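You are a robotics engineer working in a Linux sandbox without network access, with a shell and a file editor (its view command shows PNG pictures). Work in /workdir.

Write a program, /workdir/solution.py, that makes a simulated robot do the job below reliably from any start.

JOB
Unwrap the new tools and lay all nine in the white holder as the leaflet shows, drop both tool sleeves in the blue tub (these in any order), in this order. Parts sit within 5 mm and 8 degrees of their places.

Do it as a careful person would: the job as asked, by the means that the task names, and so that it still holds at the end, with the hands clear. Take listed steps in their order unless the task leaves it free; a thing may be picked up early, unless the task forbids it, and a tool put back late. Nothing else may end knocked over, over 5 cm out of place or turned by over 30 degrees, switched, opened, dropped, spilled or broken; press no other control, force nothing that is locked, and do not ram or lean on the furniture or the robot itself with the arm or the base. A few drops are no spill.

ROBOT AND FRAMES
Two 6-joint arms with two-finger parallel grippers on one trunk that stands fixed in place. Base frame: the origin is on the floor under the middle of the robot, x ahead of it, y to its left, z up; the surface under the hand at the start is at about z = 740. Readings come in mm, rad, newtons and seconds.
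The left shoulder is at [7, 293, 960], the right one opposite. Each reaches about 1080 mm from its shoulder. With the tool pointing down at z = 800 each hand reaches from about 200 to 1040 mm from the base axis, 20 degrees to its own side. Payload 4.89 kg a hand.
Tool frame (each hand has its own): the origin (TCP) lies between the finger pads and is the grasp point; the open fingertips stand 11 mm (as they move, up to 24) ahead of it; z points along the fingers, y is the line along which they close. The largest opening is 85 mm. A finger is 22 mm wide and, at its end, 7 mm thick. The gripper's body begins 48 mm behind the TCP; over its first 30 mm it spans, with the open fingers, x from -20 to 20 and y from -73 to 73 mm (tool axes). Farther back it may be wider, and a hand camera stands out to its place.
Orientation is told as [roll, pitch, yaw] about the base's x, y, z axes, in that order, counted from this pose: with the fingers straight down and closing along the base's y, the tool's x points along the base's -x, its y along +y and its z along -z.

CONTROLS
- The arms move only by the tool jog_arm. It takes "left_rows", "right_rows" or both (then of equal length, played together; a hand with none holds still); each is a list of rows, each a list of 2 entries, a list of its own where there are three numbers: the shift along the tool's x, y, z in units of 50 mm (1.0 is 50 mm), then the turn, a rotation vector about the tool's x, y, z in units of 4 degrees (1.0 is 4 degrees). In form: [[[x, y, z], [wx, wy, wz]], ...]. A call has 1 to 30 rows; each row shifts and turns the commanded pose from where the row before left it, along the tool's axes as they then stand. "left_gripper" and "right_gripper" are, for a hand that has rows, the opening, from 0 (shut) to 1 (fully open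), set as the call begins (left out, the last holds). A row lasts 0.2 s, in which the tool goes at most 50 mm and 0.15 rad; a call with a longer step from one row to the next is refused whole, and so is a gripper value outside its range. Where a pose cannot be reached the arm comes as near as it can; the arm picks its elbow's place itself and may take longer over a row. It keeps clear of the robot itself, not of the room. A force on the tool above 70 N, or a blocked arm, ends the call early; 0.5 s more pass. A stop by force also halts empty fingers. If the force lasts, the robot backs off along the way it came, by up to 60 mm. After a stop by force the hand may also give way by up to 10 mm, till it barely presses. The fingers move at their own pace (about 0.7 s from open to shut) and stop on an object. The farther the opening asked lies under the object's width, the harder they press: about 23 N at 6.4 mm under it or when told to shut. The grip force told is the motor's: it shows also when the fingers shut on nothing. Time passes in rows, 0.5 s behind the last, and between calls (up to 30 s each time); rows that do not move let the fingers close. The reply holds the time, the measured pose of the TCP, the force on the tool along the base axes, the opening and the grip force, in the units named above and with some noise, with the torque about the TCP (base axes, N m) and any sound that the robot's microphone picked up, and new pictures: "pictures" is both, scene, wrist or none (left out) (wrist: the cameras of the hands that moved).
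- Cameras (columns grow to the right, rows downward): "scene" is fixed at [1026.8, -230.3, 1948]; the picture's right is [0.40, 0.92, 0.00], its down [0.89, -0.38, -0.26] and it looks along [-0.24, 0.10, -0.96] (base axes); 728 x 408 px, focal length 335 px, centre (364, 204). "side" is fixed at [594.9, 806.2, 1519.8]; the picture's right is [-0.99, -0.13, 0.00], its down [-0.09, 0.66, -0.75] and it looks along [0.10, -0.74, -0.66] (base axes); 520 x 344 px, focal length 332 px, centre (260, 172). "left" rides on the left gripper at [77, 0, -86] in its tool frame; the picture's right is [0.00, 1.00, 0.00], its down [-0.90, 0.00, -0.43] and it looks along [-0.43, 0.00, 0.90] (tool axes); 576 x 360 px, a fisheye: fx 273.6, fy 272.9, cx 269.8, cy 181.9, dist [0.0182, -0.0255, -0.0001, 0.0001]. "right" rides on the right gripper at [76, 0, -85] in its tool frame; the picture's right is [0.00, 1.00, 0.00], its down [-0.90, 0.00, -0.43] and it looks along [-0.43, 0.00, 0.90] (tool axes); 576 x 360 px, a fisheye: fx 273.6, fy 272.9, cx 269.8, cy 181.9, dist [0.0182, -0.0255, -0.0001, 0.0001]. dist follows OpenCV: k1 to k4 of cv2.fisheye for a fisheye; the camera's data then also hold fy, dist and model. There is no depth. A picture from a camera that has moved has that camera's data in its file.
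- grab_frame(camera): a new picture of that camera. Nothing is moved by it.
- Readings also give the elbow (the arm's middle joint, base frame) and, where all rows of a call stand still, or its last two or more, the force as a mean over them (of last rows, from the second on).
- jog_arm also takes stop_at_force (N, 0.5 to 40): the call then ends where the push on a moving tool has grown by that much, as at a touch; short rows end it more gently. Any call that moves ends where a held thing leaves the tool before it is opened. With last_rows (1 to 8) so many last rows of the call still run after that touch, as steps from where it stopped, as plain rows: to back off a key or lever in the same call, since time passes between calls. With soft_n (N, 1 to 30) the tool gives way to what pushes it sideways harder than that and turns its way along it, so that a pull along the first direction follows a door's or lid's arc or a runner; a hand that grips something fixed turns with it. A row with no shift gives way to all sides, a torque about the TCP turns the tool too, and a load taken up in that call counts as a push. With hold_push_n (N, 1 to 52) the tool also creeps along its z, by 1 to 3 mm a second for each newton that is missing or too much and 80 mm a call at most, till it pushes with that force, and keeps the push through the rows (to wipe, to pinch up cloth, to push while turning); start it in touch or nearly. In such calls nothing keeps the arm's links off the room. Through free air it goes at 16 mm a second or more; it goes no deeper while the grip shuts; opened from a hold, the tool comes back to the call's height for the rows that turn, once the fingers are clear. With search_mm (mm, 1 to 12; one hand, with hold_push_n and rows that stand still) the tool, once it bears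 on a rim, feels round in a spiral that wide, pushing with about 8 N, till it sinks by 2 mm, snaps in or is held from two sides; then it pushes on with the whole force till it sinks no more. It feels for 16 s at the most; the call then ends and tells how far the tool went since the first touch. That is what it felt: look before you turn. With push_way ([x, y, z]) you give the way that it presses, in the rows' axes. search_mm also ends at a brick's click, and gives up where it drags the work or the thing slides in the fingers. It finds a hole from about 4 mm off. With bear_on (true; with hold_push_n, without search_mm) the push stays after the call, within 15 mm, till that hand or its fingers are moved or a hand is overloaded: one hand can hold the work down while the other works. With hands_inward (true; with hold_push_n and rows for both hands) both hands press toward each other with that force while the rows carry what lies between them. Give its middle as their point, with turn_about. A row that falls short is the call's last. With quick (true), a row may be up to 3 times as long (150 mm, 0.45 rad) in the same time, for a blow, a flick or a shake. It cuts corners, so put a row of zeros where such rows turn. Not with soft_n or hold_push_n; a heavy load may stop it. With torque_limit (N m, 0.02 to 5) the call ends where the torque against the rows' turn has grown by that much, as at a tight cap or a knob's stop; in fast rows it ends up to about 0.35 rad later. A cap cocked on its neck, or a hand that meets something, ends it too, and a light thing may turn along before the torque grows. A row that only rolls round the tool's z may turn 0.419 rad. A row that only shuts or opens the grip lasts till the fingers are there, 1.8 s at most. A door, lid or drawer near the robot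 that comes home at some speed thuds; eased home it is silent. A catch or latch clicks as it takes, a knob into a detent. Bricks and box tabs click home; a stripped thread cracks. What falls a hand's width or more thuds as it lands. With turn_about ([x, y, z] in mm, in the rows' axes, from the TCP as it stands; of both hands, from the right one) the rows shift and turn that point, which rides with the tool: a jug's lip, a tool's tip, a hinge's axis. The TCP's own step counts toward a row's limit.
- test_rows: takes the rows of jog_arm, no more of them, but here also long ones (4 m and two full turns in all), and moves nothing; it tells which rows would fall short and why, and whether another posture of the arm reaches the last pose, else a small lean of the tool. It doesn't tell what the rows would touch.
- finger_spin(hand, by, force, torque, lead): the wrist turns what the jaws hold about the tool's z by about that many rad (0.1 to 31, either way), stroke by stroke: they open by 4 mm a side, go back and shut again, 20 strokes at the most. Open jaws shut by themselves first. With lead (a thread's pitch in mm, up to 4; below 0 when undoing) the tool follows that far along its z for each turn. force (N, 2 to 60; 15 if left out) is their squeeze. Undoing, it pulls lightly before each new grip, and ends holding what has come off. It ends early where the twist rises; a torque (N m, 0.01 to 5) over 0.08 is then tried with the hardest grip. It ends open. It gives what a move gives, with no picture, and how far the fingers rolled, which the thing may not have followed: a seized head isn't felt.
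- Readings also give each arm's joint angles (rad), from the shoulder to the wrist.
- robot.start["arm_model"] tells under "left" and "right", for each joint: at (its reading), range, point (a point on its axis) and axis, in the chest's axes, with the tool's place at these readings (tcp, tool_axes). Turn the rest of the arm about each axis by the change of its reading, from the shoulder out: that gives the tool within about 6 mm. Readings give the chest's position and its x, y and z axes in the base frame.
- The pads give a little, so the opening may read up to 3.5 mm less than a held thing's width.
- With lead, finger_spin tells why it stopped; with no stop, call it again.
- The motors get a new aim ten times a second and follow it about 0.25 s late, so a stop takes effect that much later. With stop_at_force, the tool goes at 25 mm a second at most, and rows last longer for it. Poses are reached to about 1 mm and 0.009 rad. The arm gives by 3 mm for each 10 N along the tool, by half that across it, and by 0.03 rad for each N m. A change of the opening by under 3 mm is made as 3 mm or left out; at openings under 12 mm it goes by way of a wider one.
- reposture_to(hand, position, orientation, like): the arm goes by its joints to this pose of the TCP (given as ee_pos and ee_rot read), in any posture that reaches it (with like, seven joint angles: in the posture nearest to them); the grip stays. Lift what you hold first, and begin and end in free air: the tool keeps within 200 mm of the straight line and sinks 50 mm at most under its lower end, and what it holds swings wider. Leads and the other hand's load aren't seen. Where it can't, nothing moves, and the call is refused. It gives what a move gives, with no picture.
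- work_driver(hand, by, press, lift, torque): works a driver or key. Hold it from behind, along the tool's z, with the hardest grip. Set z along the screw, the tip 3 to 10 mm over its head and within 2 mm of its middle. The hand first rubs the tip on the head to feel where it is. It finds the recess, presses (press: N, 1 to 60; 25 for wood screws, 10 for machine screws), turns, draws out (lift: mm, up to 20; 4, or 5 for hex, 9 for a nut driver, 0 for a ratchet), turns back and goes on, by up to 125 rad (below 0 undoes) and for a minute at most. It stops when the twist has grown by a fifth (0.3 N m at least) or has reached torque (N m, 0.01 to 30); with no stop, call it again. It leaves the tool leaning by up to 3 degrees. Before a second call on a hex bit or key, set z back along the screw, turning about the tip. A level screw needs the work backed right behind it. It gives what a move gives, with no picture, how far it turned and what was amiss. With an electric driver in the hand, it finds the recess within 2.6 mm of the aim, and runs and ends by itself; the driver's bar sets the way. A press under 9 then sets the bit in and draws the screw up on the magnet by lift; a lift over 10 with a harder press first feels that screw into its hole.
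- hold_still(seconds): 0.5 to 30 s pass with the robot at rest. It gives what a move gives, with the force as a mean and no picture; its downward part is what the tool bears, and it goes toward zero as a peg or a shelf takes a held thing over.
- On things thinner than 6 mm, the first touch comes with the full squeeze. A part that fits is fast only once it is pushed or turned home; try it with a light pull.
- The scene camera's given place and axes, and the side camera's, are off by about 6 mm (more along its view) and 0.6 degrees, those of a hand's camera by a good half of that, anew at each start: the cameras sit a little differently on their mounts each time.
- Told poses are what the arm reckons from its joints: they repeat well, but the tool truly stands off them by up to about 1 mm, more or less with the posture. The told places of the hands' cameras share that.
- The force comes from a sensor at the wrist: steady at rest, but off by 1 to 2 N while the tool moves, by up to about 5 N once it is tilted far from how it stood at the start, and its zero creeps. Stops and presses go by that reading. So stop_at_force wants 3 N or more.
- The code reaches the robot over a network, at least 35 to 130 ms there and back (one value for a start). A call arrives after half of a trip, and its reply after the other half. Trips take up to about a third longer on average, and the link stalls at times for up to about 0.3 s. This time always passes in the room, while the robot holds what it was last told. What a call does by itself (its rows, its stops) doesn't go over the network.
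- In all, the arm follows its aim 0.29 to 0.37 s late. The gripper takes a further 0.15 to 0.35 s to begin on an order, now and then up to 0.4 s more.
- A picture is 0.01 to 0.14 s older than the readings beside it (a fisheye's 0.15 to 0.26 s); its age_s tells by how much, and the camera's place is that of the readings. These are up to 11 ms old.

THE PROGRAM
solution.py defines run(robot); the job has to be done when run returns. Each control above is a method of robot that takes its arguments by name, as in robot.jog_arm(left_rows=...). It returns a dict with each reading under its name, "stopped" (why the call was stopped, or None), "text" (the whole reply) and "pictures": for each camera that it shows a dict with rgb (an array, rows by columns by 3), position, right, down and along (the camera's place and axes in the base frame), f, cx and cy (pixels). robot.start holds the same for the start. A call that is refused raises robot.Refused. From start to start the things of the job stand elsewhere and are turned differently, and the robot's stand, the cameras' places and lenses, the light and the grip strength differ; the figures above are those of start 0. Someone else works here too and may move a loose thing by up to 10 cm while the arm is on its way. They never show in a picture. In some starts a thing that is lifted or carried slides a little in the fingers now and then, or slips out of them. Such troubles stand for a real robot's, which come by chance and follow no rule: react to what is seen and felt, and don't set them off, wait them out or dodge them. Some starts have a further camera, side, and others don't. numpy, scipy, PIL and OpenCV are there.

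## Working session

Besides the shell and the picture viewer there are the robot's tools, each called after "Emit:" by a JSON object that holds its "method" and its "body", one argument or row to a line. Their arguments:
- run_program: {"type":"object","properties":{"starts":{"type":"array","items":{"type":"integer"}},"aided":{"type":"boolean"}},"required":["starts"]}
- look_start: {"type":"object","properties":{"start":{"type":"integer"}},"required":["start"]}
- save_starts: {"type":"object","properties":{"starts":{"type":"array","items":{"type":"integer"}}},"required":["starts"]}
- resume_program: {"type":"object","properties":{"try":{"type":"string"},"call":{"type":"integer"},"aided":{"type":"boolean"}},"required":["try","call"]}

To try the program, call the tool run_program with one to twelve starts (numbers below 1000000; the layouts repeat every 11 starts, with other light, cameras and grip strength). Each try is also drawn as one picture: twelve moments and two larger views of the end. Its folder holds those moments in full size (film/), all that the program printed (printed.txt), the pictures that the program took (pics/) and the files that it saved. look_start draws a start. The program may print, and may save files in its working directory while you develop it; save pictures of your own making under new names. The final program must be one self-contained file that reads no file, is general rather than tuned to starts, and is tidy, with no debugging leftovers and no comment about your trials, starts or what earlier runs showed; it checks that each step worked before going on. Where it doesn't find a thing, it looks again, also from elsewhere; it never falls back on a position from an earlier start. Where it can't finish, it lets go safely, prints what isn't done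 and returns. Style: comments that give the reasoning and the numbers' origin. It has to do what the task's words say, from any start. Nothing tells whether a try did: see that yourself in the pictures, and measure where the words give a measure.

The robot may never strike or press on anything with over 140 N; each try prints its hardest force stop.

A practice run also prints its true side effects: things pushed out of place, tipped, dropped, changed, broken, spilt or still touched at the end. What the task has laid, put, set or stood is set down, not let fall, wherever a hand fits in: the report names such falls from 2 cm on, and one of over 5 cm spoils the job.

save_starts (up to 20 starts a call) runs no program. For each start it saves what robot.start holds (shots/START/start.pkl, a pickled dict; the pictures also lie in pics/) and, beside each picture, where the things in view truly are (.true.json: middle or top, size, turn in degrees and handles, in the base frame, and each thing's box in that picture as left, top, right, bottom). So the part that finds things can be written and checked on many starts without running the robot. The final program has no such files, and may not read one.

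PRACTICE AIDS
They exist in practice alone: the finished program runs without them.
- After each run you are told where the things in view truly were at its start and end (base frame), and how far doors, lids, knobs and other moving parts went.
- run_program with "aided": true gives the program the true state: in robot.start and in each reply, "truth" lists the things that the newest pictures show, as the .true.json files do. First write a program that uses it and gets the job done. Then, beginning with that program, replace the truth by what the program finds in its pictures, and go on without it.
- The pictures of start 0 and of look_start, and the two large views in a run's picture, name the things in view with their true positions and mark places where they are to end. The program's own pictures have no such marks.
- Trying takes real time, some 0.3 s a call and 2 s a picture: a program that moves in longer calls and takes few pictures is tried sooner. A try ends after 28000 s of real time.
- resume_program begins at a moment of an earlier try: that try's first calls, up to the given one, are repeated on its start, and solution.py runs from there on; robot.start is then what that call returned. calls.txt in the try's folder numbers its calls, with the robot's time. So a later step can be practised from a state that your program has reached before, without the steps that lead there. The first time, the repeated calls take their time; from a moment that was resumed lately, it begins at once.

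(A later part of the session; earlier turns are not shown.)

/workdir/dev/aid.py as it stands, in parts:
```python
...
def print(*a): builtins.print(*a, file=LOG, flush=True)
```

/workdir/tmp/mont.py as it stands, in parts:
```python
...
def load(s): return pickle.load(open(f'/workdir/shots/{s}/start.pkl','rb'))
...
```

```bash
cd /workdir && ls && ls dev tmp runs
```

```text
dev
pics
runs
shots
solution.py
start0
tmp
dev:
aid.py
base.py
e1.py
e2.py
e3.py
e4.py
e5.py
e6.py

runs:
002_start1
003_start0
004_start0
005_start0
005_start3
005_start5
005_start8
006_start0
006_start5
006_start8
007_start1
007_start3
007_start8
008_start0
008_start1
008_start3
008_start6
008_start7
008_start9
010_start20
010_start31
010_start42
010_start53
010_start64
010_start9

tmp:
a.png
b.png
c.png
cal.pkl
cal.py
geo.py
grid.py
m0.png
m1.png
mont.py
v1.py
v2.py
```

```bash
cd /workdir && cat dev/base.py dev/aid.py && cat tmp/geo.py tmp/cal.py tmp/v1.py tmp/grid.py tmp/mont.py
```

```text
import math, time, pickle
import numpy as np, cv2
from scipy.spatial.transform import Rotation as Rot

DOWN = np.diag([-1.0, 1.0, -1.0])
def rot(yaw=0.0, pitch=0.0, roll=0.0):
    return np.array([roll, pitch, yaw], float)

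class Bot:
    def __init__(s, robot):
        s.r = robot; s.last = robot.start; s.n = 0; s.truth = {}
    def take(s, rep):
        s.last = rep
        if rep.get('stopped'): print('STOP', rep['stopped'])
        return rep
    def pos(s, h): return np.array(s.last[h + '_ee_pos'], float)
    def R(s, h): return Rot.from_euler('xyz', s.last[h + '_ee_rot']).as_matrix() @ DOWN
    def eul(s, h):
        e = np.degrees(s.last[h + '_ee_rot']); j = s.last[h + '_joint angles']
        guess = math.degrees(j[6] - j[0]) * (1 if h == 'left' else -1)
        e[2] = guess + (e[2] - guess + 180) % 360 - 180
        return e
    def move(s, h, p=None, R=None, grip=None, step=40.0, turn=8.0, **kw):
        p0 = s.pos(h); e0 = s.eul(h)
        p = p0 if p is None else np.array(p, float)
        e = e0 if R is None else np.array(R, float)
        n = max(1, math.ceil(np.linalg.norm(p - p0) / step), math.ceil(np.linalg.norm(e - e0) / turn))
        Rs = [Rot.from_euler('xyz', e0 + (e - e0) * i / n, degrees=True).as_matrix() @ DOWN for i in range(n + 1)]
        rows = [[(A.T @ (p - p0) / n / 50).tolist(), (np.degrees(Rot.from_matrix(A.T @ B).as_rotvec()) / 4).tolist()] for A, B in zip(Rs, Rs[1:])]
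        for i in range(0, len(rows), 30):
            a = {h + '_rows': rows[i:i + 30]}
            if grip is not None: a[h + '_gripper'] = grip / 85.0
            rep = s.take(s.r.jog_arm(**a, **kw))
            if rep['stopped']: break
        return rep
    def grip(s, h, w, n=1):
        return s.take(s.r.jog_arm(**{h + '_rows': [[[0,0,0],[0,0,0]]] * n, h + '_gripper': w / 85.0}))
    def look(s, c):
        rep = s.r.grab_frame(camera=c)
        if 'truth' in rep: s.truth = rep['truth']
        return rep['pictures'][c]
    def say(s, h, tag=''):
        L = s.last
        print(tag, h, 't', L['t'], 'p', L[h + '_ee_pos'], 'r', L[h + '_ee_rot'], 'F', L[h + '_ft_force'], 'M', L[h+'_moment'], 'w', L[h + '_width'], 'g', L[h + '_finger_force'])
def tip(w): return 11 - 43.04 + math.sqrt(57.15 ** 2 - (w / 2 - 4.9) ** 2)
def M(e): return Rot.from_euler('xyz', e, degrees=True).as_matrix()
class Aid(Bot):
    def setup(s):
        s.truth = s.r.start['truth']; s.all = list(s.truth)
        sl = np.array(min(t['centre'] for t in s.truth if t['name'] == 'tool sleeve')[:2])
        s.o = np.r_[np.round((sl - [613, -505]) / 50) * 50, 0]
        s.H = s.o + [705, -63, 750]; s.data = []; s.t0 = time.time()
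    def snap(s, h, tag):
        pic = s.look(h)
        s.data.append(dict(hand=h, pic=pic, pos=s.pos(h), R=s.R(h), w=s.last[h + '_width'], truth=s.truth, o=s.o, tag=tag))
    def get(s, n, near=None):
        c = [t for t in s.truth if n in t['name']] or [t for t in s.all if n in t['name']]
        if near is not None: c.sort(key=lambda t: np.linalg.norm(np.array(t['centre'][:2]) - near[:2]))
        return c[0] if c else None
    def clock(s, tag): print(f'[{tag}] sim {s.last["t"]:.0f} real {time.time() - s.t0:.0f}')
    def rel(s, n, near):
        t = s.get(n, near); print('     ', n, (np.array(t['centre']) - s.H).tolist(), t.get('yaw'), t.get('tilt'))
    def put(s, h, n, c, yaw, pitch, gx, gz, w, op, tgt, tpitch, tyaw=0, lift=60):
        c = np.array(c, float); Rp = M([0, pitch, yaw])
        p = c + Rp @ [gx, 0, 0] + [0, 0, gz + tip(w)]
        s.move(h, [*s.pos(h)[:2], max(s.pos(h)[2], 880)])
        s.move(h, p + [0, 0, 110], rot(yaw), grip=op); s.snap(h, 'over ' + n)
        s.move(h, p + [0, 0, 40], rot(yaw)); s.snap(h, 'near ' + n)
        s.move(h, p, rot(yaw), step=15); s.grip(h, 0); s.say(h, 'grip ' + n); s.snap(h, 'gripped ' + n)
        g = Rp.T @ (p - c)
        s.move(h, p + [0, 0, lift], step=20); s.snap(h, 'lifted ' + n); s.rel(n, p)
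        q = s.H + tgt + M([0, tpitch, tyaw]) @ g
        s.move(h, [*q[:2], p[2] + lift], rot(tyaw, tpitch - pitch), step=30); s.say(h, 'carried')
        s.move(h, q + [0, 0, 25], rot(tyaw, tpitch - pitch), step=15); s.snap(h, 'above ' + n); s.rel(n, q)
        s.move(h, q + [0, 0, -4], rot(tyaw, tpitch - pitch), step=4, stop_at_force=4); print('   dz', (s.pos(h) - q).round(1), s.last[h + '_ft_force'])
        s.grip(h, w + 10); s.snap(h, 'released ' + n); s.rel(n, q)
        s.move(h, q + [0, 0, 60], rot(tyaw), step=20); s.move(h, q + [40, 0, 90], rot(tyaw), grip=85); s.snap(h, 'placed ' + n); s.rel(n, q)
        s.clock(n)
def stretch(h, p, R):
    sg = 1 if h == 'right' else -1
    W = np.array(p) - 242 * R[:, 2] - [60, -420 * sg, 960]
    phi = math.atan2(W[1], W[0]) - sg * math.asin(127 / math.hypot(W[0], W[1]))
    n = np.array([-math.sin(phi), math.cos(phi), 0]); a = np.cross(R[:, 2], n); a /= np.linalg.norm(a)
    return np.linalg.norm(W - 100 * a - sg * 127 * n), phi
def lean(h, p, yaw, limit=805):
    for th in range(0, 66, 2):
        phi = stretch(h, p, DOWN)[1]
        for _ in range(2):
            A = Rot.from_rotvec(math.radians(th) * np.array([math.sin(phi), -math.cos(phi), 0])).as_matrix() @ M([0, 0, yaw])
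            d, phi = stretch(h, p, A @ DOWN)
        if d < limit: break
    e = Rot.from_matrix(A).as_euler('xyz', degrees=True); e[2] = yaw + (e[2] - yaw + 180) % 360 - 180
    return e, th, d
import builtins
LOG = open('log.txt', 'w')
def print(*a): builtins.print(*a, file=LOG, flush=True)
import pickle,numpy as np,cv2,sys
sys.path.insert(0,'/workdir/tmp')
from grid import grid
def proj(p,P):
    d=np.asarray(P,float)-p['position']; x=d@p['right'];y=d@p['down'];z=d@p['along']
    if p.get('model')=='fisheye':
        r=np.hypot(x,y)+1e-9;t=np.arctan2(r,z);k=p['dist'];td=t*(1+k[0]*t**2+k[1]*t**4+k[2]*t**6+k[3]*t**8)
        td=np.where(t<1.3,td,9)
        return p['cx']+p['f']*x*td/r,p['cy']+p['fy']*y*td/r
    return p['cx']+p['f']*x/z,p['cy']+p['f']*y/z
def ortho(p,x0,x1,y0,y1,z,res,ticks=0):
    X,Y=np.meshgrid(np.arange(x1,x0,-res),np.arange(y1,y0,-res),indexing='ij')
    u,v=proj(p,np.stack([X,Y,X*0+z],-1))
    im=cv2.remap(p['rgb'][...,::-1],u.astype('f4'),v.astype('f4'),cv2.INTER_CUBIC)
    if ticks:
        for x in range(int(np.ceil(x0/ticks))*ticks,int(x1),ticks):
            r=int(round((x1-x)/res)); im[r:r+1,::6]=(0,0,255); cv2.putText(im,str(x),(2,r-2),0,0.4,(0,255,255),1)
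        for y in range(int(np.ceil(y0/ticks))*ticks,int(y1),ticks):
            c=int(round((y1-y)/res)); im[::6,c:c+1]=(0,0,255); cv2.putText(im,str(y),(c+2,12),0,0.4,(0,255,255),1)
    return im
from geo import *
from scipy.spatial.transform import Rotation as Rot
from scipy.optimize import least_squares
from scipy.ndimage import map_coordinates
def corr(p,c):
    A=np.stack([p['right'],p['down'],p['along']],1); A=Rot.from_matrix(A).as_matrix()
    q=dict(p); q['position']=p['position']+A@c[:3]; B=A@Rot.from_rotvec(c[3:]/100).as_matrix()
    q['right'],q['down'],q['along']=B.T; return q
names='rx r0y r1y r2y R rz sx sy sR sz py0 py1 px0 px3 px1 px2 pz ex0 ex1 ey0 ey1 ez'.split()
M0=dict(rx=68,r0y=228,r1y=130,r2y=33,R=46,rz=751,sx=72,sy=-53,sR=25,sz=751,py0=-217,py1=-271,px0=-131,px3=131,px1=-44,px2=44,pz=752,ex0=-136,ex1=136,ey0=-279,ey1=279,ez=748)
def model(m):
    P=[];N=[];K=[]
    a=np.radians(np.arange(0,360,10)); 
    for i in range(4):
        x,y,R,z=(m['rx'],m[f'r{i}y'],m['R'],m['rz']) if i<3 else (m['sx'],m['sy'],m['sR'],m['sz'])
        b=a[np.abs(np.sin(a))<0.88] if i<3 else a[::2]
        P+=[np.c_[x+R*np.cos(b),y+R*np.sin(b),b*0+z]];N+=[np.c_[np.cos(b),np.sin(b),b*0]];K+=[b*0]
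    t=np.array([-115,-100,-85,-70,-25,-10,10,25,100,110,120.])
    P+=[np.c_[t,t*0+m['py0'],t*0+m['pz']]];N+=[np.c_[t*0,t*0+1,t*0]];K+=[t*0]
    t=np.array([-234,-244,-254.])
    for k in ('px1','px2'):
        P+=[np.c_[t*0+m[k],t,t*0+m['pz']]];N+=[np.c_[t*0+1,t*0,t*0]];K+=[t*0]
    t=np.arange(-180,251,20.)
    for k,s in (('ex0',-1),('ex1',1)):
        P+=[np.c_[t*0+m[k],t,t*0+m['ez']]];N+=[np.c_[t*0+s,t*0,t*0]];K+=[t*0+1]
    t=np.arange(-110,111,20.)
    P+=[np.c_[t,t*0+m['ey1'],t*0+m['ez']]];N+=[np.c_[t*0,t*0+1,t*0]];K+=[t*0+1]
    return np.vstack(P),np.vstack(N),np.concatenate(K)
def world(P,h):
    c,s=np.cos(h[2]/100),np.sin(h[2]/100); return P@np.array([[c,s,0],[-s,c,0],[0,0,1]])+[h[0],h[1],0]
def uv(p,P): return np.stack(proj(p,P),-1)
def measure(d,p,P,N,K,W):
    g=d['g']; T=np.cross(N,[0,0,1]); u=uv(p,P); t=uv(p,P+T)-u; n=np.c_[t[:,1],-t[:,0]]; n/=np.linalg.norm(n,axis=1)[:,None]+1e-9
    sc=((uv(p,P+N)-u)*n).sum(1); n*=np.sign(sc)[:,None]; sc=abs(sc)
    s=np.linspace(-1,1,61); L=W*sc+2+4*273/np.linalg.norm(P-p['position'],axis=1)
    Q=u[:,None]+n[:,None]*(s[None]*L[:,None])[...,None]
    I=map_coordinates(g,[Q[...,1],Q[...,0]],order=1,cval=-999)
    ok=(I.min(1)>0)&(map_coordinates(d['free'],[Q[...,1],Q[...,0]],order=0).min(1)>0)
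    off=np.zeros(len(P))
    for i in np.nonzero(ok)[0]:
        f=I[i]; a,b=f[:5].mean(),f[-5:].mean()
        if K[i]==0:
            bg=np.linspace(a,b,61); lo=(f/bg).min()
            if lo>0.7 or min(a,b)<0.7*max(a,b): ok[i]=False; continue
            w=np.clip((0.82-f/bg)/0.2,0,1); off[i]=(w*s).sum()/w.sum()*L[i]
        else:
            if b>0.7*a or ((p['position']-P[i])@N[i])>-5: ok[i]=False; continue
            w=np.clip(((f-b)/(a-b)-0.3)/0.4,0,1); off[i]=(w.mean()*2-1)*L[i]*61/60
    return ok,u+n*off[:,None],n
def prep(D):
    for d in D:
        d['g']=cv2.GaussianBlur(d['pic']['rgb'].astype('f4').mean(2),(0,0),0.6)
        f=np.ones((360,576),'u1'); f[215:,:200]=0; f[215:,340:]=0; f[325:]=0
        yy,xx=np.mgrid[:360,:576]; f[np.hypot(xx-d['pic']['cx'],yy-d['pic']['cy'])<0]=0; f[np.hypot(xx-d['pic']['cx'],yy-d['pic']['cy'])>270]=0; d['free']=f
if __name__=='__main__':
  out={}
  for st in (0,5,8):
    D=pickle.load(open(f'/workdir/runs/006_start{st}/data.pkl','rb')); prep(D)
    V=[D[i] for i in list(range(10))+list(range(15,25))+[29,30,31,32]]
    free=[k for k in names if k not in('ez','ex0','ey1','ey0','py1','px0','px3')]
    x=np.r_[707+D[0]['o'][0],-65+D[0]['o'][1],0,np.zeros(12),[M0[k] for k in free]]
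    def un(x):
        m=dict(M0); m.update(zip(free,x[15:])); m['ex0']=-m['ex1']; return m
    for it,W in enumerate([8,6,4,3,2,2]):
        P,N,K=model(un(x)); Pw=world(P,x); Nw=world(N,[0,0,x[2]])
        cam=lambda x,d: corr(d['pic'],x[3:9] if d['hand']=='left' else x[9:15])
        obs=[measure(d,cam(x,d),Pw,Nw,K,W) for d in V]
        x0=x.copy()
        def res(x):
            Pw=world(model(un(x))[0],x)
            return np.concatenate([((uv(cam(x,d),Pw[ok])-q[ok])*n[ok]).sum(1) for d,(ok,q,n) in zip(V,obs)]+[x[3:15]*0.1,(x[15:]-x0[15:])*(3 if it<2 else 0.01)])
        r=least_squares(res,x,loss='soft_l1',f_scale=0.5,max_nfev=15); x=r.x
    print(st,len(r.fun),'med',np.median(abs(r.fun)).round(2),x[:15].round(2)); print({k:round(float(v),1) for k,v in un(x).items()})
    out[st]=x[:15]
  pickle.dump(out,open('/workdir/tmp/cal.pkl','wb'))
from cal import *
C=pickle.load(open('cal.pkl','rb'))
def get(st):
    D=pickle.load(open(f'/workdir/runs/006_start{st}/data.pkl','rb')); x=C[st]
    for d in D: d['c']=corr(d['pic'],x[3:9] if d['hand']=='left' else x[9:15])
    return D,x
def plane(p,x,ax,val,a0,a1,b0,b1,res,tick=10):
    # ax=2: rows x (down), cols y ; ax=0: rows z, cols y ; ax=1 rows z, cols x
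    A,B=np.meshgrid(np.arange(a1,a0,-res),np.arange(b1,b0,-res),indexing='ij'); V=A*0+val
    P=np.stack({2:[A,B,V],0:[V,B,A],1:[B,V,A]}[ax],-1)
    u,v=proj(p,world(P,x) if x is not None else P); im=cv2.remap(p['rgb'][...,::-1],u.astype('f4'),v.astype('f4'),cv2.INTER_CUBIC)
    im=(255*(im/255.)**0.75).astype('u1')
    for t in range(int(np.ceil(a0/tick))*tick,int(a1),tick):
        r=int(round((a1-t)/res)); im[r:r+1,::5]=(0,0,255); cv2.putText(im,str(t),(2,r-2),0,0.4,(255,0,0),1)
    for t in range(int(np.ceil(b0/tick))*tick,int(b1),tick):
        c=int(round((b1-t)/res)); im[::5,c:c+1]=(0,0,255); cv2.putText(im,str(t),(c+2,12),0,0.4,(255,0,0),1)
    return im
if __name__=='__main__':
    D,x=get(5)
    for i,d in enumerate(D): print(i,(d['c']['position']-[x[0],x[1],0]).round(),end='; ')
    a=plane(D[21]['c'],x,2,748,35,140,-280,-20,0.16)
    b=plane(D[22]['c'],x,2,748,-138,-10,-280,-20,0.16)
    cv2.imwrite('a.png',np.vstack([a,b]))
import sys,cv2,numpy as np,os
def grid(files,cols=3,sc=1.0,out='/workdir/tmp/a.png',rot=False):
    ims=[]
    for f in files:
        im=cv2.imread(f) if isinstance(f,str) else f
        if rot: im=im[::-1,::-1].copy()
        im=cv2.resize(im,None,fx=sc,fy=sc,interpolation=cv2.INTER_CUBIC)
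        if isinstance(f,str): cv2.putText(im,os.path.basename(f)[:-4],(5,16),0,0.5,(0,255,255),1)
        ims.append(im)
    H=max(i.shape[0] for i in ims); W=max(i.shape[1] for i in ims)
    rows=(len(ims)+cols-1)//cols
    g=np.zeros((H*rows,W*cols,3),np.uint8)
    for k,i in enumerate(ims): g[k//cols*H:k//cols*H+i.shape[0],k%cols*W:k%cols*W+i.shape[1]]=i
    cv2.imwrite(out,g)
if __name__=='__main__':
    grid(sys.argv[4:],int(sys.argv[2]),float(sys.argv[3]),'/workdir/tmp/'+sys.argv[1]+'.png')
import pickle,sys,numpy as np,cv2
def load(s): return pickle.load(open(f'/workdir/shots/{s}/start.pkl','rb'))
if __name__=='__main__':
    ims=[]
    for s in range(12):
        d=load(s); im=d['pictures']['scene']['rgb'][...,::-1].copy()
        cv2.putText(im,str(s),(5,25),0,0.9,(0,0,255),2)
        ims.append(im); print(s,{k:v['rgb'].shape for k,v in d['pictures'].items()}, d['pictures']['scene']['position'], d['pictures']['scene']['f'], d['chest position'])
    for k in range(2):
        g=np.vstack([np.hstack(ims[k*6+i*2:k*6+i*2+2]) for i in range(3)])
        cv2.imwrite(f'tmp/m{k}.png',g)
```

```bash
cd /workdir && cat dev/e5.py dev/e6.py; cat runs/010_start9/log.txt | cut -c1-250 | head -40; ls runs/010_start9 runs/010_start9/pics | head -50; cat runs/010_start9/calls.txt | head -40; du -sh runs; df -h /workdir
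```

```text
def run(robot):
    b = Aid(robot); b.setup(); h = 'right'
    def show(*names):
        for t in b.truth:
            if any(n in t['name'] for n in names): print('      ', t['name'], (np.array(t['centre']) - b.o).tolist(), t.get('yaw'), t.get('tilt'), (np.array(t['corners']) - b.o).astype(int).tolist() if 'corners' in t else '', t.get('top_z', ''))
    b.move('left', (600, 400, 1050), rot())
    b.move(h, b.o + [720, -500, 950], rot()); b.snap(h, 'sleeves')
    S = sorted([t for t in b.truth if t['name'] == 'tool sleeve'], key=lambda t: t['centre'][0])
    cream = b.get('cream'); bare = cream is not None and abs(cream['centre'][0] - b.o[0] - 713) > 15
    park = []
    for k, t in enumerate(S):
        if k == 1 and bare: park.append(np.array(t['centre'])); continue
        c = np.array(t['corners']); end = c[np.argsort(c[:, 1])[:2]].mean(0); L = [238, 178][k]
        p = np.array([end[0], end[1] + [10, 6][k], 765.5])
        b.move(h, p + [0, 0, 70], rot(90), grip=40); b.snap(h, 'tip')
        b.move(h, p, rot(90), step=20); b.clock('down'); b.grip(h, 0); b.say(h, 'pinch'); b.snap(h, 'pinch'); b.clock('pinch'); show('ladle', 'cream', 'sleeve')
        b.move(h, p + [0, 0.1 * L, 0.55 * L], rot(90), step=20); b.snap(h, 'up'); b.look('scene'); show('ladle', 'cream'); b.clock('up')
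        b.move(h, p + [0, -0.5 * L, 0.45 * L], rot(90), step=20); b.look('scene'); show('ladle', 'cream')
        q = p + [0, -L - 25, 25]
        b.move(h, q, rot(90), step=25); b.look('scene'); show('ladle', 'cream'); b.clock('back')
        b.move(h, q - [0, 0, 40], rot(90), step=5, stop_at_force=4); b.say(h, 'side table')
        b.grip(h, 30); b.move(h, q + [0, 0, 120], rot(90)); b.snap(h, 'parked'); show('ladle', 'cream', 'sleeve'); b.clock('parked')
        park.append(q + [0, L / 2, 0])
    b.move(h, b.o + [680, -480, 950], rot(0), grip=85); b.snap(h, 'unwrapped'); b.clock('away')
    for i in range(3): b.take(robot.hold_still(seconds=2)); b.clock('still')
    b.look('scene'); show('ladle', 'cream', 'sleeve', 'red')
    lad = b.get('ladle'); c = np.array(lad['centre'])
    for d, e in [([0, 60, 130], rot(90)), ([0, 110, 80], rot(90)), ([0, 0, 110], rot(0)), ([-70, 20, 60], rot(0, -40))]:
        b.move(h, c + d, e); b.snap(h, 'ladle')
    b.clock('views')
    b.put(h, 'ladle', c, lad['yaw'], -13, 0, -5, 10, 36, [69.2 - 76.5, -53.6, 20], 0, lift=80)
    b.move(h, b.o + [720, -480, 900], rot(0)); b.snap(h, 'cream'); t = b.get('cream')
    if t and abs(t['yaw']) < 120: b.put(h, 'cream', t['centre'], t['yaw'], 0, -18, -4.5, 20, 36, [27.2, -181, 13], 0)
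    b.move(h, b.H + [20, -53, 150], rot(0)); b.snap(h, 'ladle in')
    b.move(h, b.H + [20, -53, 150], rot(90)); b.snap(h, 'ladle in')
    b.look('scene'); tub = b.get('blue tub')
    for k in (0, 1):
        b.move(h, [*park[k][:2], 900], rot(90), grip=70); b.snap(h, 'lying'); t = b.get('tool sleeve', park[k]); show('sleeve')
        p = np.array([*t['centre'][:2], 765.5])
        b.move(h, p + [0, 0, 15], rot(90)); b.move(h, p, rot(90), step=4, stop_at_force=5); b.grip(h, 0); b.say(h, 'pinch mid')
        b.move(h, p + [0, 0, 190], rot(90), step=25); b.snap(h, 'hanging'); b.look('scene'); show('sleeve')
        yaw = tub['yaw'] % 180; yaw = float(np.clip(yaw + 180 if yaw < 15 else yaw, 0, 164))
        c = np.array(tub['centre']); u = (c - [60, -420, 0]) * [1, 1, 0]; u /= np.linalg.norm(u)
        q = c * [1, 1, 0] - 20 * u
        e, th, d = lean(h, q + [0, 0, 830], yaw, 810); print('lean', th, d, e)
        b.move(h, b.o + [800, -400, 955], rot(yaw))
        b.move(h, q + [0, 0, 950], e); b.say(h, 'over tub'); b.snap(h, 'over tub'); b.look('scene')
        b.move(h, q + [0, 0, 830], e, step=20); b.say(h, 'in tub'); b.snap(h, 'in tub'); b.look('scene'); show('sleeve')
        b.grip(h, 40); b.move(h, q + [0, 0, 950] - 50 * u, e); b.snap(h, 'dropped'); b.look('scene'); show('sleeve', 'blue tub'); b.clock('dropped')
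        b.move(h, b.o + [800, -400, 955], rot(90))
    pickle.dump(b.data, open('data.pkl', 'wb'))
def run(robot):
    b = Aid(robot); b.setup(); h = 'right'
    V = {453: 0, 402: 1, 299: 2, 414: 3, 462: 4, 302: 5}[int(robot.start['pictures']['scene']['f'])]
    def show(tag):
        b.look('left'); T = b.truth; b.look('scene'); T = T + b.truth
        c = [t for t in T if 'cream' in t['name']]; s = [t for t in T if t['name'] == 'tool sleeve' and t['centre'][0] > 590]
        d = c and s and np.linalg.norm(np.array(c[0]['centre']) - s[0]['centre']).round()
        print(tag, c and (c[0]['centre'], c[0]['yaw'], c[0]['tilt']), 'apart', d, b.last['right_width'], b.last['right_ft_force'])
    def shake(d, n, quick=True):
        v = (b.R(h).T @ np.array(d, float) / 50).tolist(); m = [-a for a in v]; z = [0, 0, 0]
        b.take(robot.jog_arm(right_rows=[[v, z], [m, z]] * n, quick=quick))
    b.move('left', (690, -170, 860), rot(-90, -35))
    p = np.array([664, -511, 765.5])
    b.move(h, p + [0, 0, 70], rot(90), grip=40); show('start')
    if V in (0, 1):
        b.move(h, p, rot(90), step=20); b.grip(h, 0)
        b.move(h, p + [20, 20, 100], rot(90, 25), step=20); show('up')
        b.move(h, p + [30, 60, 185], rot(90, 70), step=20); show('hang')
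        for i in range(3):
            shake([0, 0, [40, 90][V]], 5); show('shake')
    if V == 2:
        b.move(h, p, rot(90), step=20); b.grip(h, 0)
        b.move(h, p + [0, 10, 60], rot(90, 20), step=20); show('up')
        for i in range(3):
            shake([0, -80, 30], 4); show('jerk')
    if V == 3:
        for i in range(6):
            q = p + [0, 5 * i, 0]
            b.move(h, q, rot(90), step=20); b.grip(h, 0); show('pinch'); b.grip(h, 30)
    if V == 4:
        b.move(h, p, rot(90), step=20); b.grip(h, 0)
        b.move(h, p + [20, 20, 100], rot(90, 25), step=20); show('up')
        b.move(h, p + [30, 60, 185], rot(90, 70), step=20); show('hang')
        for i in range(2):
            shake([40, 0, 0], 5); show('side')
        for i in range(2):
            shake([0, 0, -25], 5, False); show('tap')
    if V == 5:
        q = np.array([667, -338, 765.5])
        b.move(h, q + [0, 0, 70], rot(90), grip=75); b.move(h, q, rot(90), step=20); b.grip(h, 0); show('mouth pinch'); b.grip(h, 75); show('open')
        b.move(h, q + [0, 0, 70], rot(90)); b.move(h, p + [0, 0, 70], rot(90), grip=40); b.move(h, p, rot(90), step=20); b.grip(h, 0)
        b.move(h, p + [0, 20, 110], rot(90, 30), step=20); show('up')
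    builtins.print('variant', V)
start ([667.0, -422.0, 746.0], 84.0, 0) apart 5.0 40.5 [-0.1, 0.1, 0.7]
up ([673.0, -426.0, 797.0], 100.0, 40) apart 7.0 1.6 [-1.8, -0.1, -0.9]
hang ([685.0, -444.0, 857.0], 113.0, 77) apart 8.0 1.6 [-4.7, 0.0, -2.5]
shake [] apart [] 1.6 [-4.1, 0.5, -1.7]
shake [] apart [] 1.6 [-3.9, 0.4, -2.2]
shake ([685.0, -445.0, 857.0], 113.0, 77) apart 8.0 1.6 [-4.1, 0.4, -2.0]
runs/010_start9:
calls.txt
film
film.png
log.txt
pics
printed.txt
solution.py

runs/010_start9/pics:
000_left.json
000_left.png
000_right.json
000_right.png
000_scene.json
000_scene.png
000_side.json
000_side.png
004_left.json
004_left.png
005_scene.json
005_scene.png
010_left.json
010_left.png
011_scene.json
011_scene.png
013_left.json
013_left.png
014_scene.json
014_scene.png
016_left.json
016_left.png
017_scene.json
017_scene.png
019_left.json
019_left.png
020_scene.json
020_scene.png
022_left.json
022_left.png
023_scene.json
023_scene.png
1 3.6 s jog_arm
2 6.7 s jog_arm
3 6.8 s grab_frame
4 6.9 s grab_frame
5 8.5 s jog_arm
6 10.0 s jog_arm
7 12.0 s jog_arm
8 12.0 s grab_frame
9 12.1 s grab_frame
10 14.1 s jog_arm
11 14.1 s grab_frame
12 14.2 s grab_frame
13 17.0 s jog_arm
14 17.0 s grab_frame
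15 17.1 s grab_frame
16 19.9 s jog_arm
17 19.9 s grab_frame
18 20.0 s grab_frame
19 23.7 s jog_arm
20 23.8 s grab_frame
21 23.8 s grab_frame
698M	runs
Filesystem      Size  Used Avail Use% Mounted on
/dev/vda        252G  2.2G   79G   3% /
```

```bash
cd /workdir && python3 -c "
import pickle,json
for s in (9,20):
    d=pickle.load(open(f'shots/{s}/start.pkl','rb'))
    print(s,list(d.keys()))
    print(open(f'shots/{s}/pics/000_scene.true.json').read()[:4000])
    break
"; ls shots/9 shots/9/pics pics
```

```text
9 ['stopped', 'text', 't', 'left_ee_pos', 'left_ee_rot', 'left_ft_force', 'left_moment', 'left_width', 'left_finger_force', 'left_joint angles', 'left_elbow', 'right_ee_pos', 'right_ee_rot', 'right_ft_force', 'right_moment', 'right_width', 'right_finger_force', 'right_joint angles', 'right_elbow', 'chest position', 'chest axes', 'pictures', 'arm_model']
{"time_s": 0.0, "things": [{"name": "blue-handled pot brush", "centre": [555.0, 376.0, 754.0], "size": [205.0, 80.0, 33.0], "yaw": 86.0, "tilt": 4, "foot_top_z": [732.0, 777.0], "box": [182, 259, 195, 272]}, {"name": "green-handled pot brush", "centre": [690.0, 386.0, 754.0], "size": [205.0, 80.0, 33.0], "yaw": 89.0, "tilt": 4, "foot_top_z": [732.0, 777.0], "box": [170, 190, 242, 210]}, {"name": "orange-handled pot brush", "centre": [811.0, 381.0, 754.0], "size": [205.0, 80.0, 33.0], "yaw": 90.0, "tilt": 4, "foot_top_z": [732.0, 777.0], "box": [168, 148, 246, 179]}, {"name": "gravy ladle", "centre": [563.0, -442.0, 746.0], "size": [208.0, 55.0, 40.0], "yaw": 90.0, "tilt": 13, "foot_top_z": [703.0, 789.0]}, {"name": "cream basting brush", "centre": [667.0, -422.0, 746.0], "size": [147.0, 43.0, 12.0], "yaw": 84.0, "tilt": 0, "foot_top_z": [740.0, 752.0]}, {"name": "red basting brush", "centre": [702.0, -564.0, 746.0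], "size": [147.0, 43.0, 12.0], "yaw": -11.0, "tilt": 0, "foot_top_z": [740.0, 752.0], "box": [553, 169, 571, 181]}, {"name": "teal vegetable brush", "centre": [764.0, -403.0, 752.0], "size": [77.0, 48.0, 24.0], "yaw": 160.0, "tilt": 0, "foot_top_z": [740.0, 764.0], "box": [488, 162, 508, 189]}, {"name": "teal vegetable brush", "centre": [888.0, -445.0, 752.0], "size": [77.0, 48.0, 24.0], "yaw": -134.0, "tilt": 0, "foot_top_z": [740.0, 764.0], "box": [496, 121, 521, 144]}, {"name": "teal vegetable brush", "centre": [878.0, -544.0, 752.0], "size": [77.0, 48.0, 24.0], "yaw": 171.0, "tilt": 0, "foot_top_z": [740.0, 764.0], "box": [536, 122, 555, 149]}, {"name": "tool sleeve", "centre": [563.0, -455.0, 746.0], "corners": [[523.0, -338.0, 740.0], [556.0, -576.0, 742.0], [570.0, -576.0, 742.0], [603.0, -338.0, 740.0]], "top_z": 772.0, "box": [479, 234, 566, 265]}, {"name": "blue tub", "centre": [1012.0, -184.0, 777.0], "size": [270.0, 140.0, 75.0], "yaw": 51.0, "tilt": 0, "foot_top_z": [740.0, 815.0], "box": [362, 40, 469, 138]}, {"name": "tool sleeve", "centre": [665.0, -427.0, 746.0], "corners": [[636.0, -342.0, 746.0], [662.0, -517.0, 743.0], [666.0, -517.0, 743.0], [689.0, -343.0, 743.0]], "top_z": 763.0, "box": [477, 200, 540, 222]}]}
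pics:

shots/9:
pics
start.pkl

shots/9/pics:
000_left.json
000_left.png
000_left.true.json
000_right.json
000_right.png
000_right.true.json
000_scene.json
000_scene.png
000_scene.true.json
000_side.json
000_side.png
000_side.true.json
```

```bash
cd /workdir && python3 tmp/grid.py a 2 1.4 runs/010_start9/pics/004_left.png runs/010_start9/pics/010_left.png runs/010_start9/pics/013_left.png runs/010_start64/pics/004_left.png && python3 - <<'E'
import pickle,cv2,numpy as np,sys
sys.path.insert(0,'tmp')
from grid import grid
D=pickle.load(open('runs/008_start9/data.pkl','rb'))
for i,d in enumerate(D): print(i,d['tag'],d['pos'].round())
E
```

```text
0 sleeves [ 669. -450.  950.]
1 tip [ 563. -566.  835.]
2 pinch [ 563. -566.  766.]
3 up [ 563. -542.  897.]
4 parked [ 563. -829.  910.]
5 tip [ 663. -511.  834.]
6 pinch [ 664. -512.  766.]
7 up [ 664. -493.  863.]
8 parked [ 664. -714.  910.]
9 unwrapped [ 631. -430.  951.]
10 ladle [ 564. -368.  876.]
11 ladle [ 564. -317.  826.]
12 ladle [ 564. -428.  855.]
13 ladle [ 494. -408.  807.]
14 over ladle [ 565. -428.  876.]
15 near ladle [ 564. -428.  807.]
16 gripped ladle [ 564. -428.  766.]
17 lifted ladle [ 563. -428.  846.]
18 above ladle [652. -67. 815.]
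19 released ladle [652. -66. 790.]
20 placed ladle [693. -66. 880.]
21 cream [ 671. -431.  899.]
22 ladle in [674. -66. 899.]
23 ladle in [675. -66. 901.]
24 lying [ 563. -711.  898.]
25 hanging [ 559. -737.  955.]
26 over tub [ 979. -198.  950.]
27 in tub [ 993. -190.  829.]
28 dropped [ 944. -201.  949.]
29 lying [ 664. -626.  903.]
30 hanging [ 623. -643.  948.]
31 over tub [ 981. -197.  948.]
32 in tub [ 993. -189.  831.]
33 dropped [ 943. -201.  950.]
```

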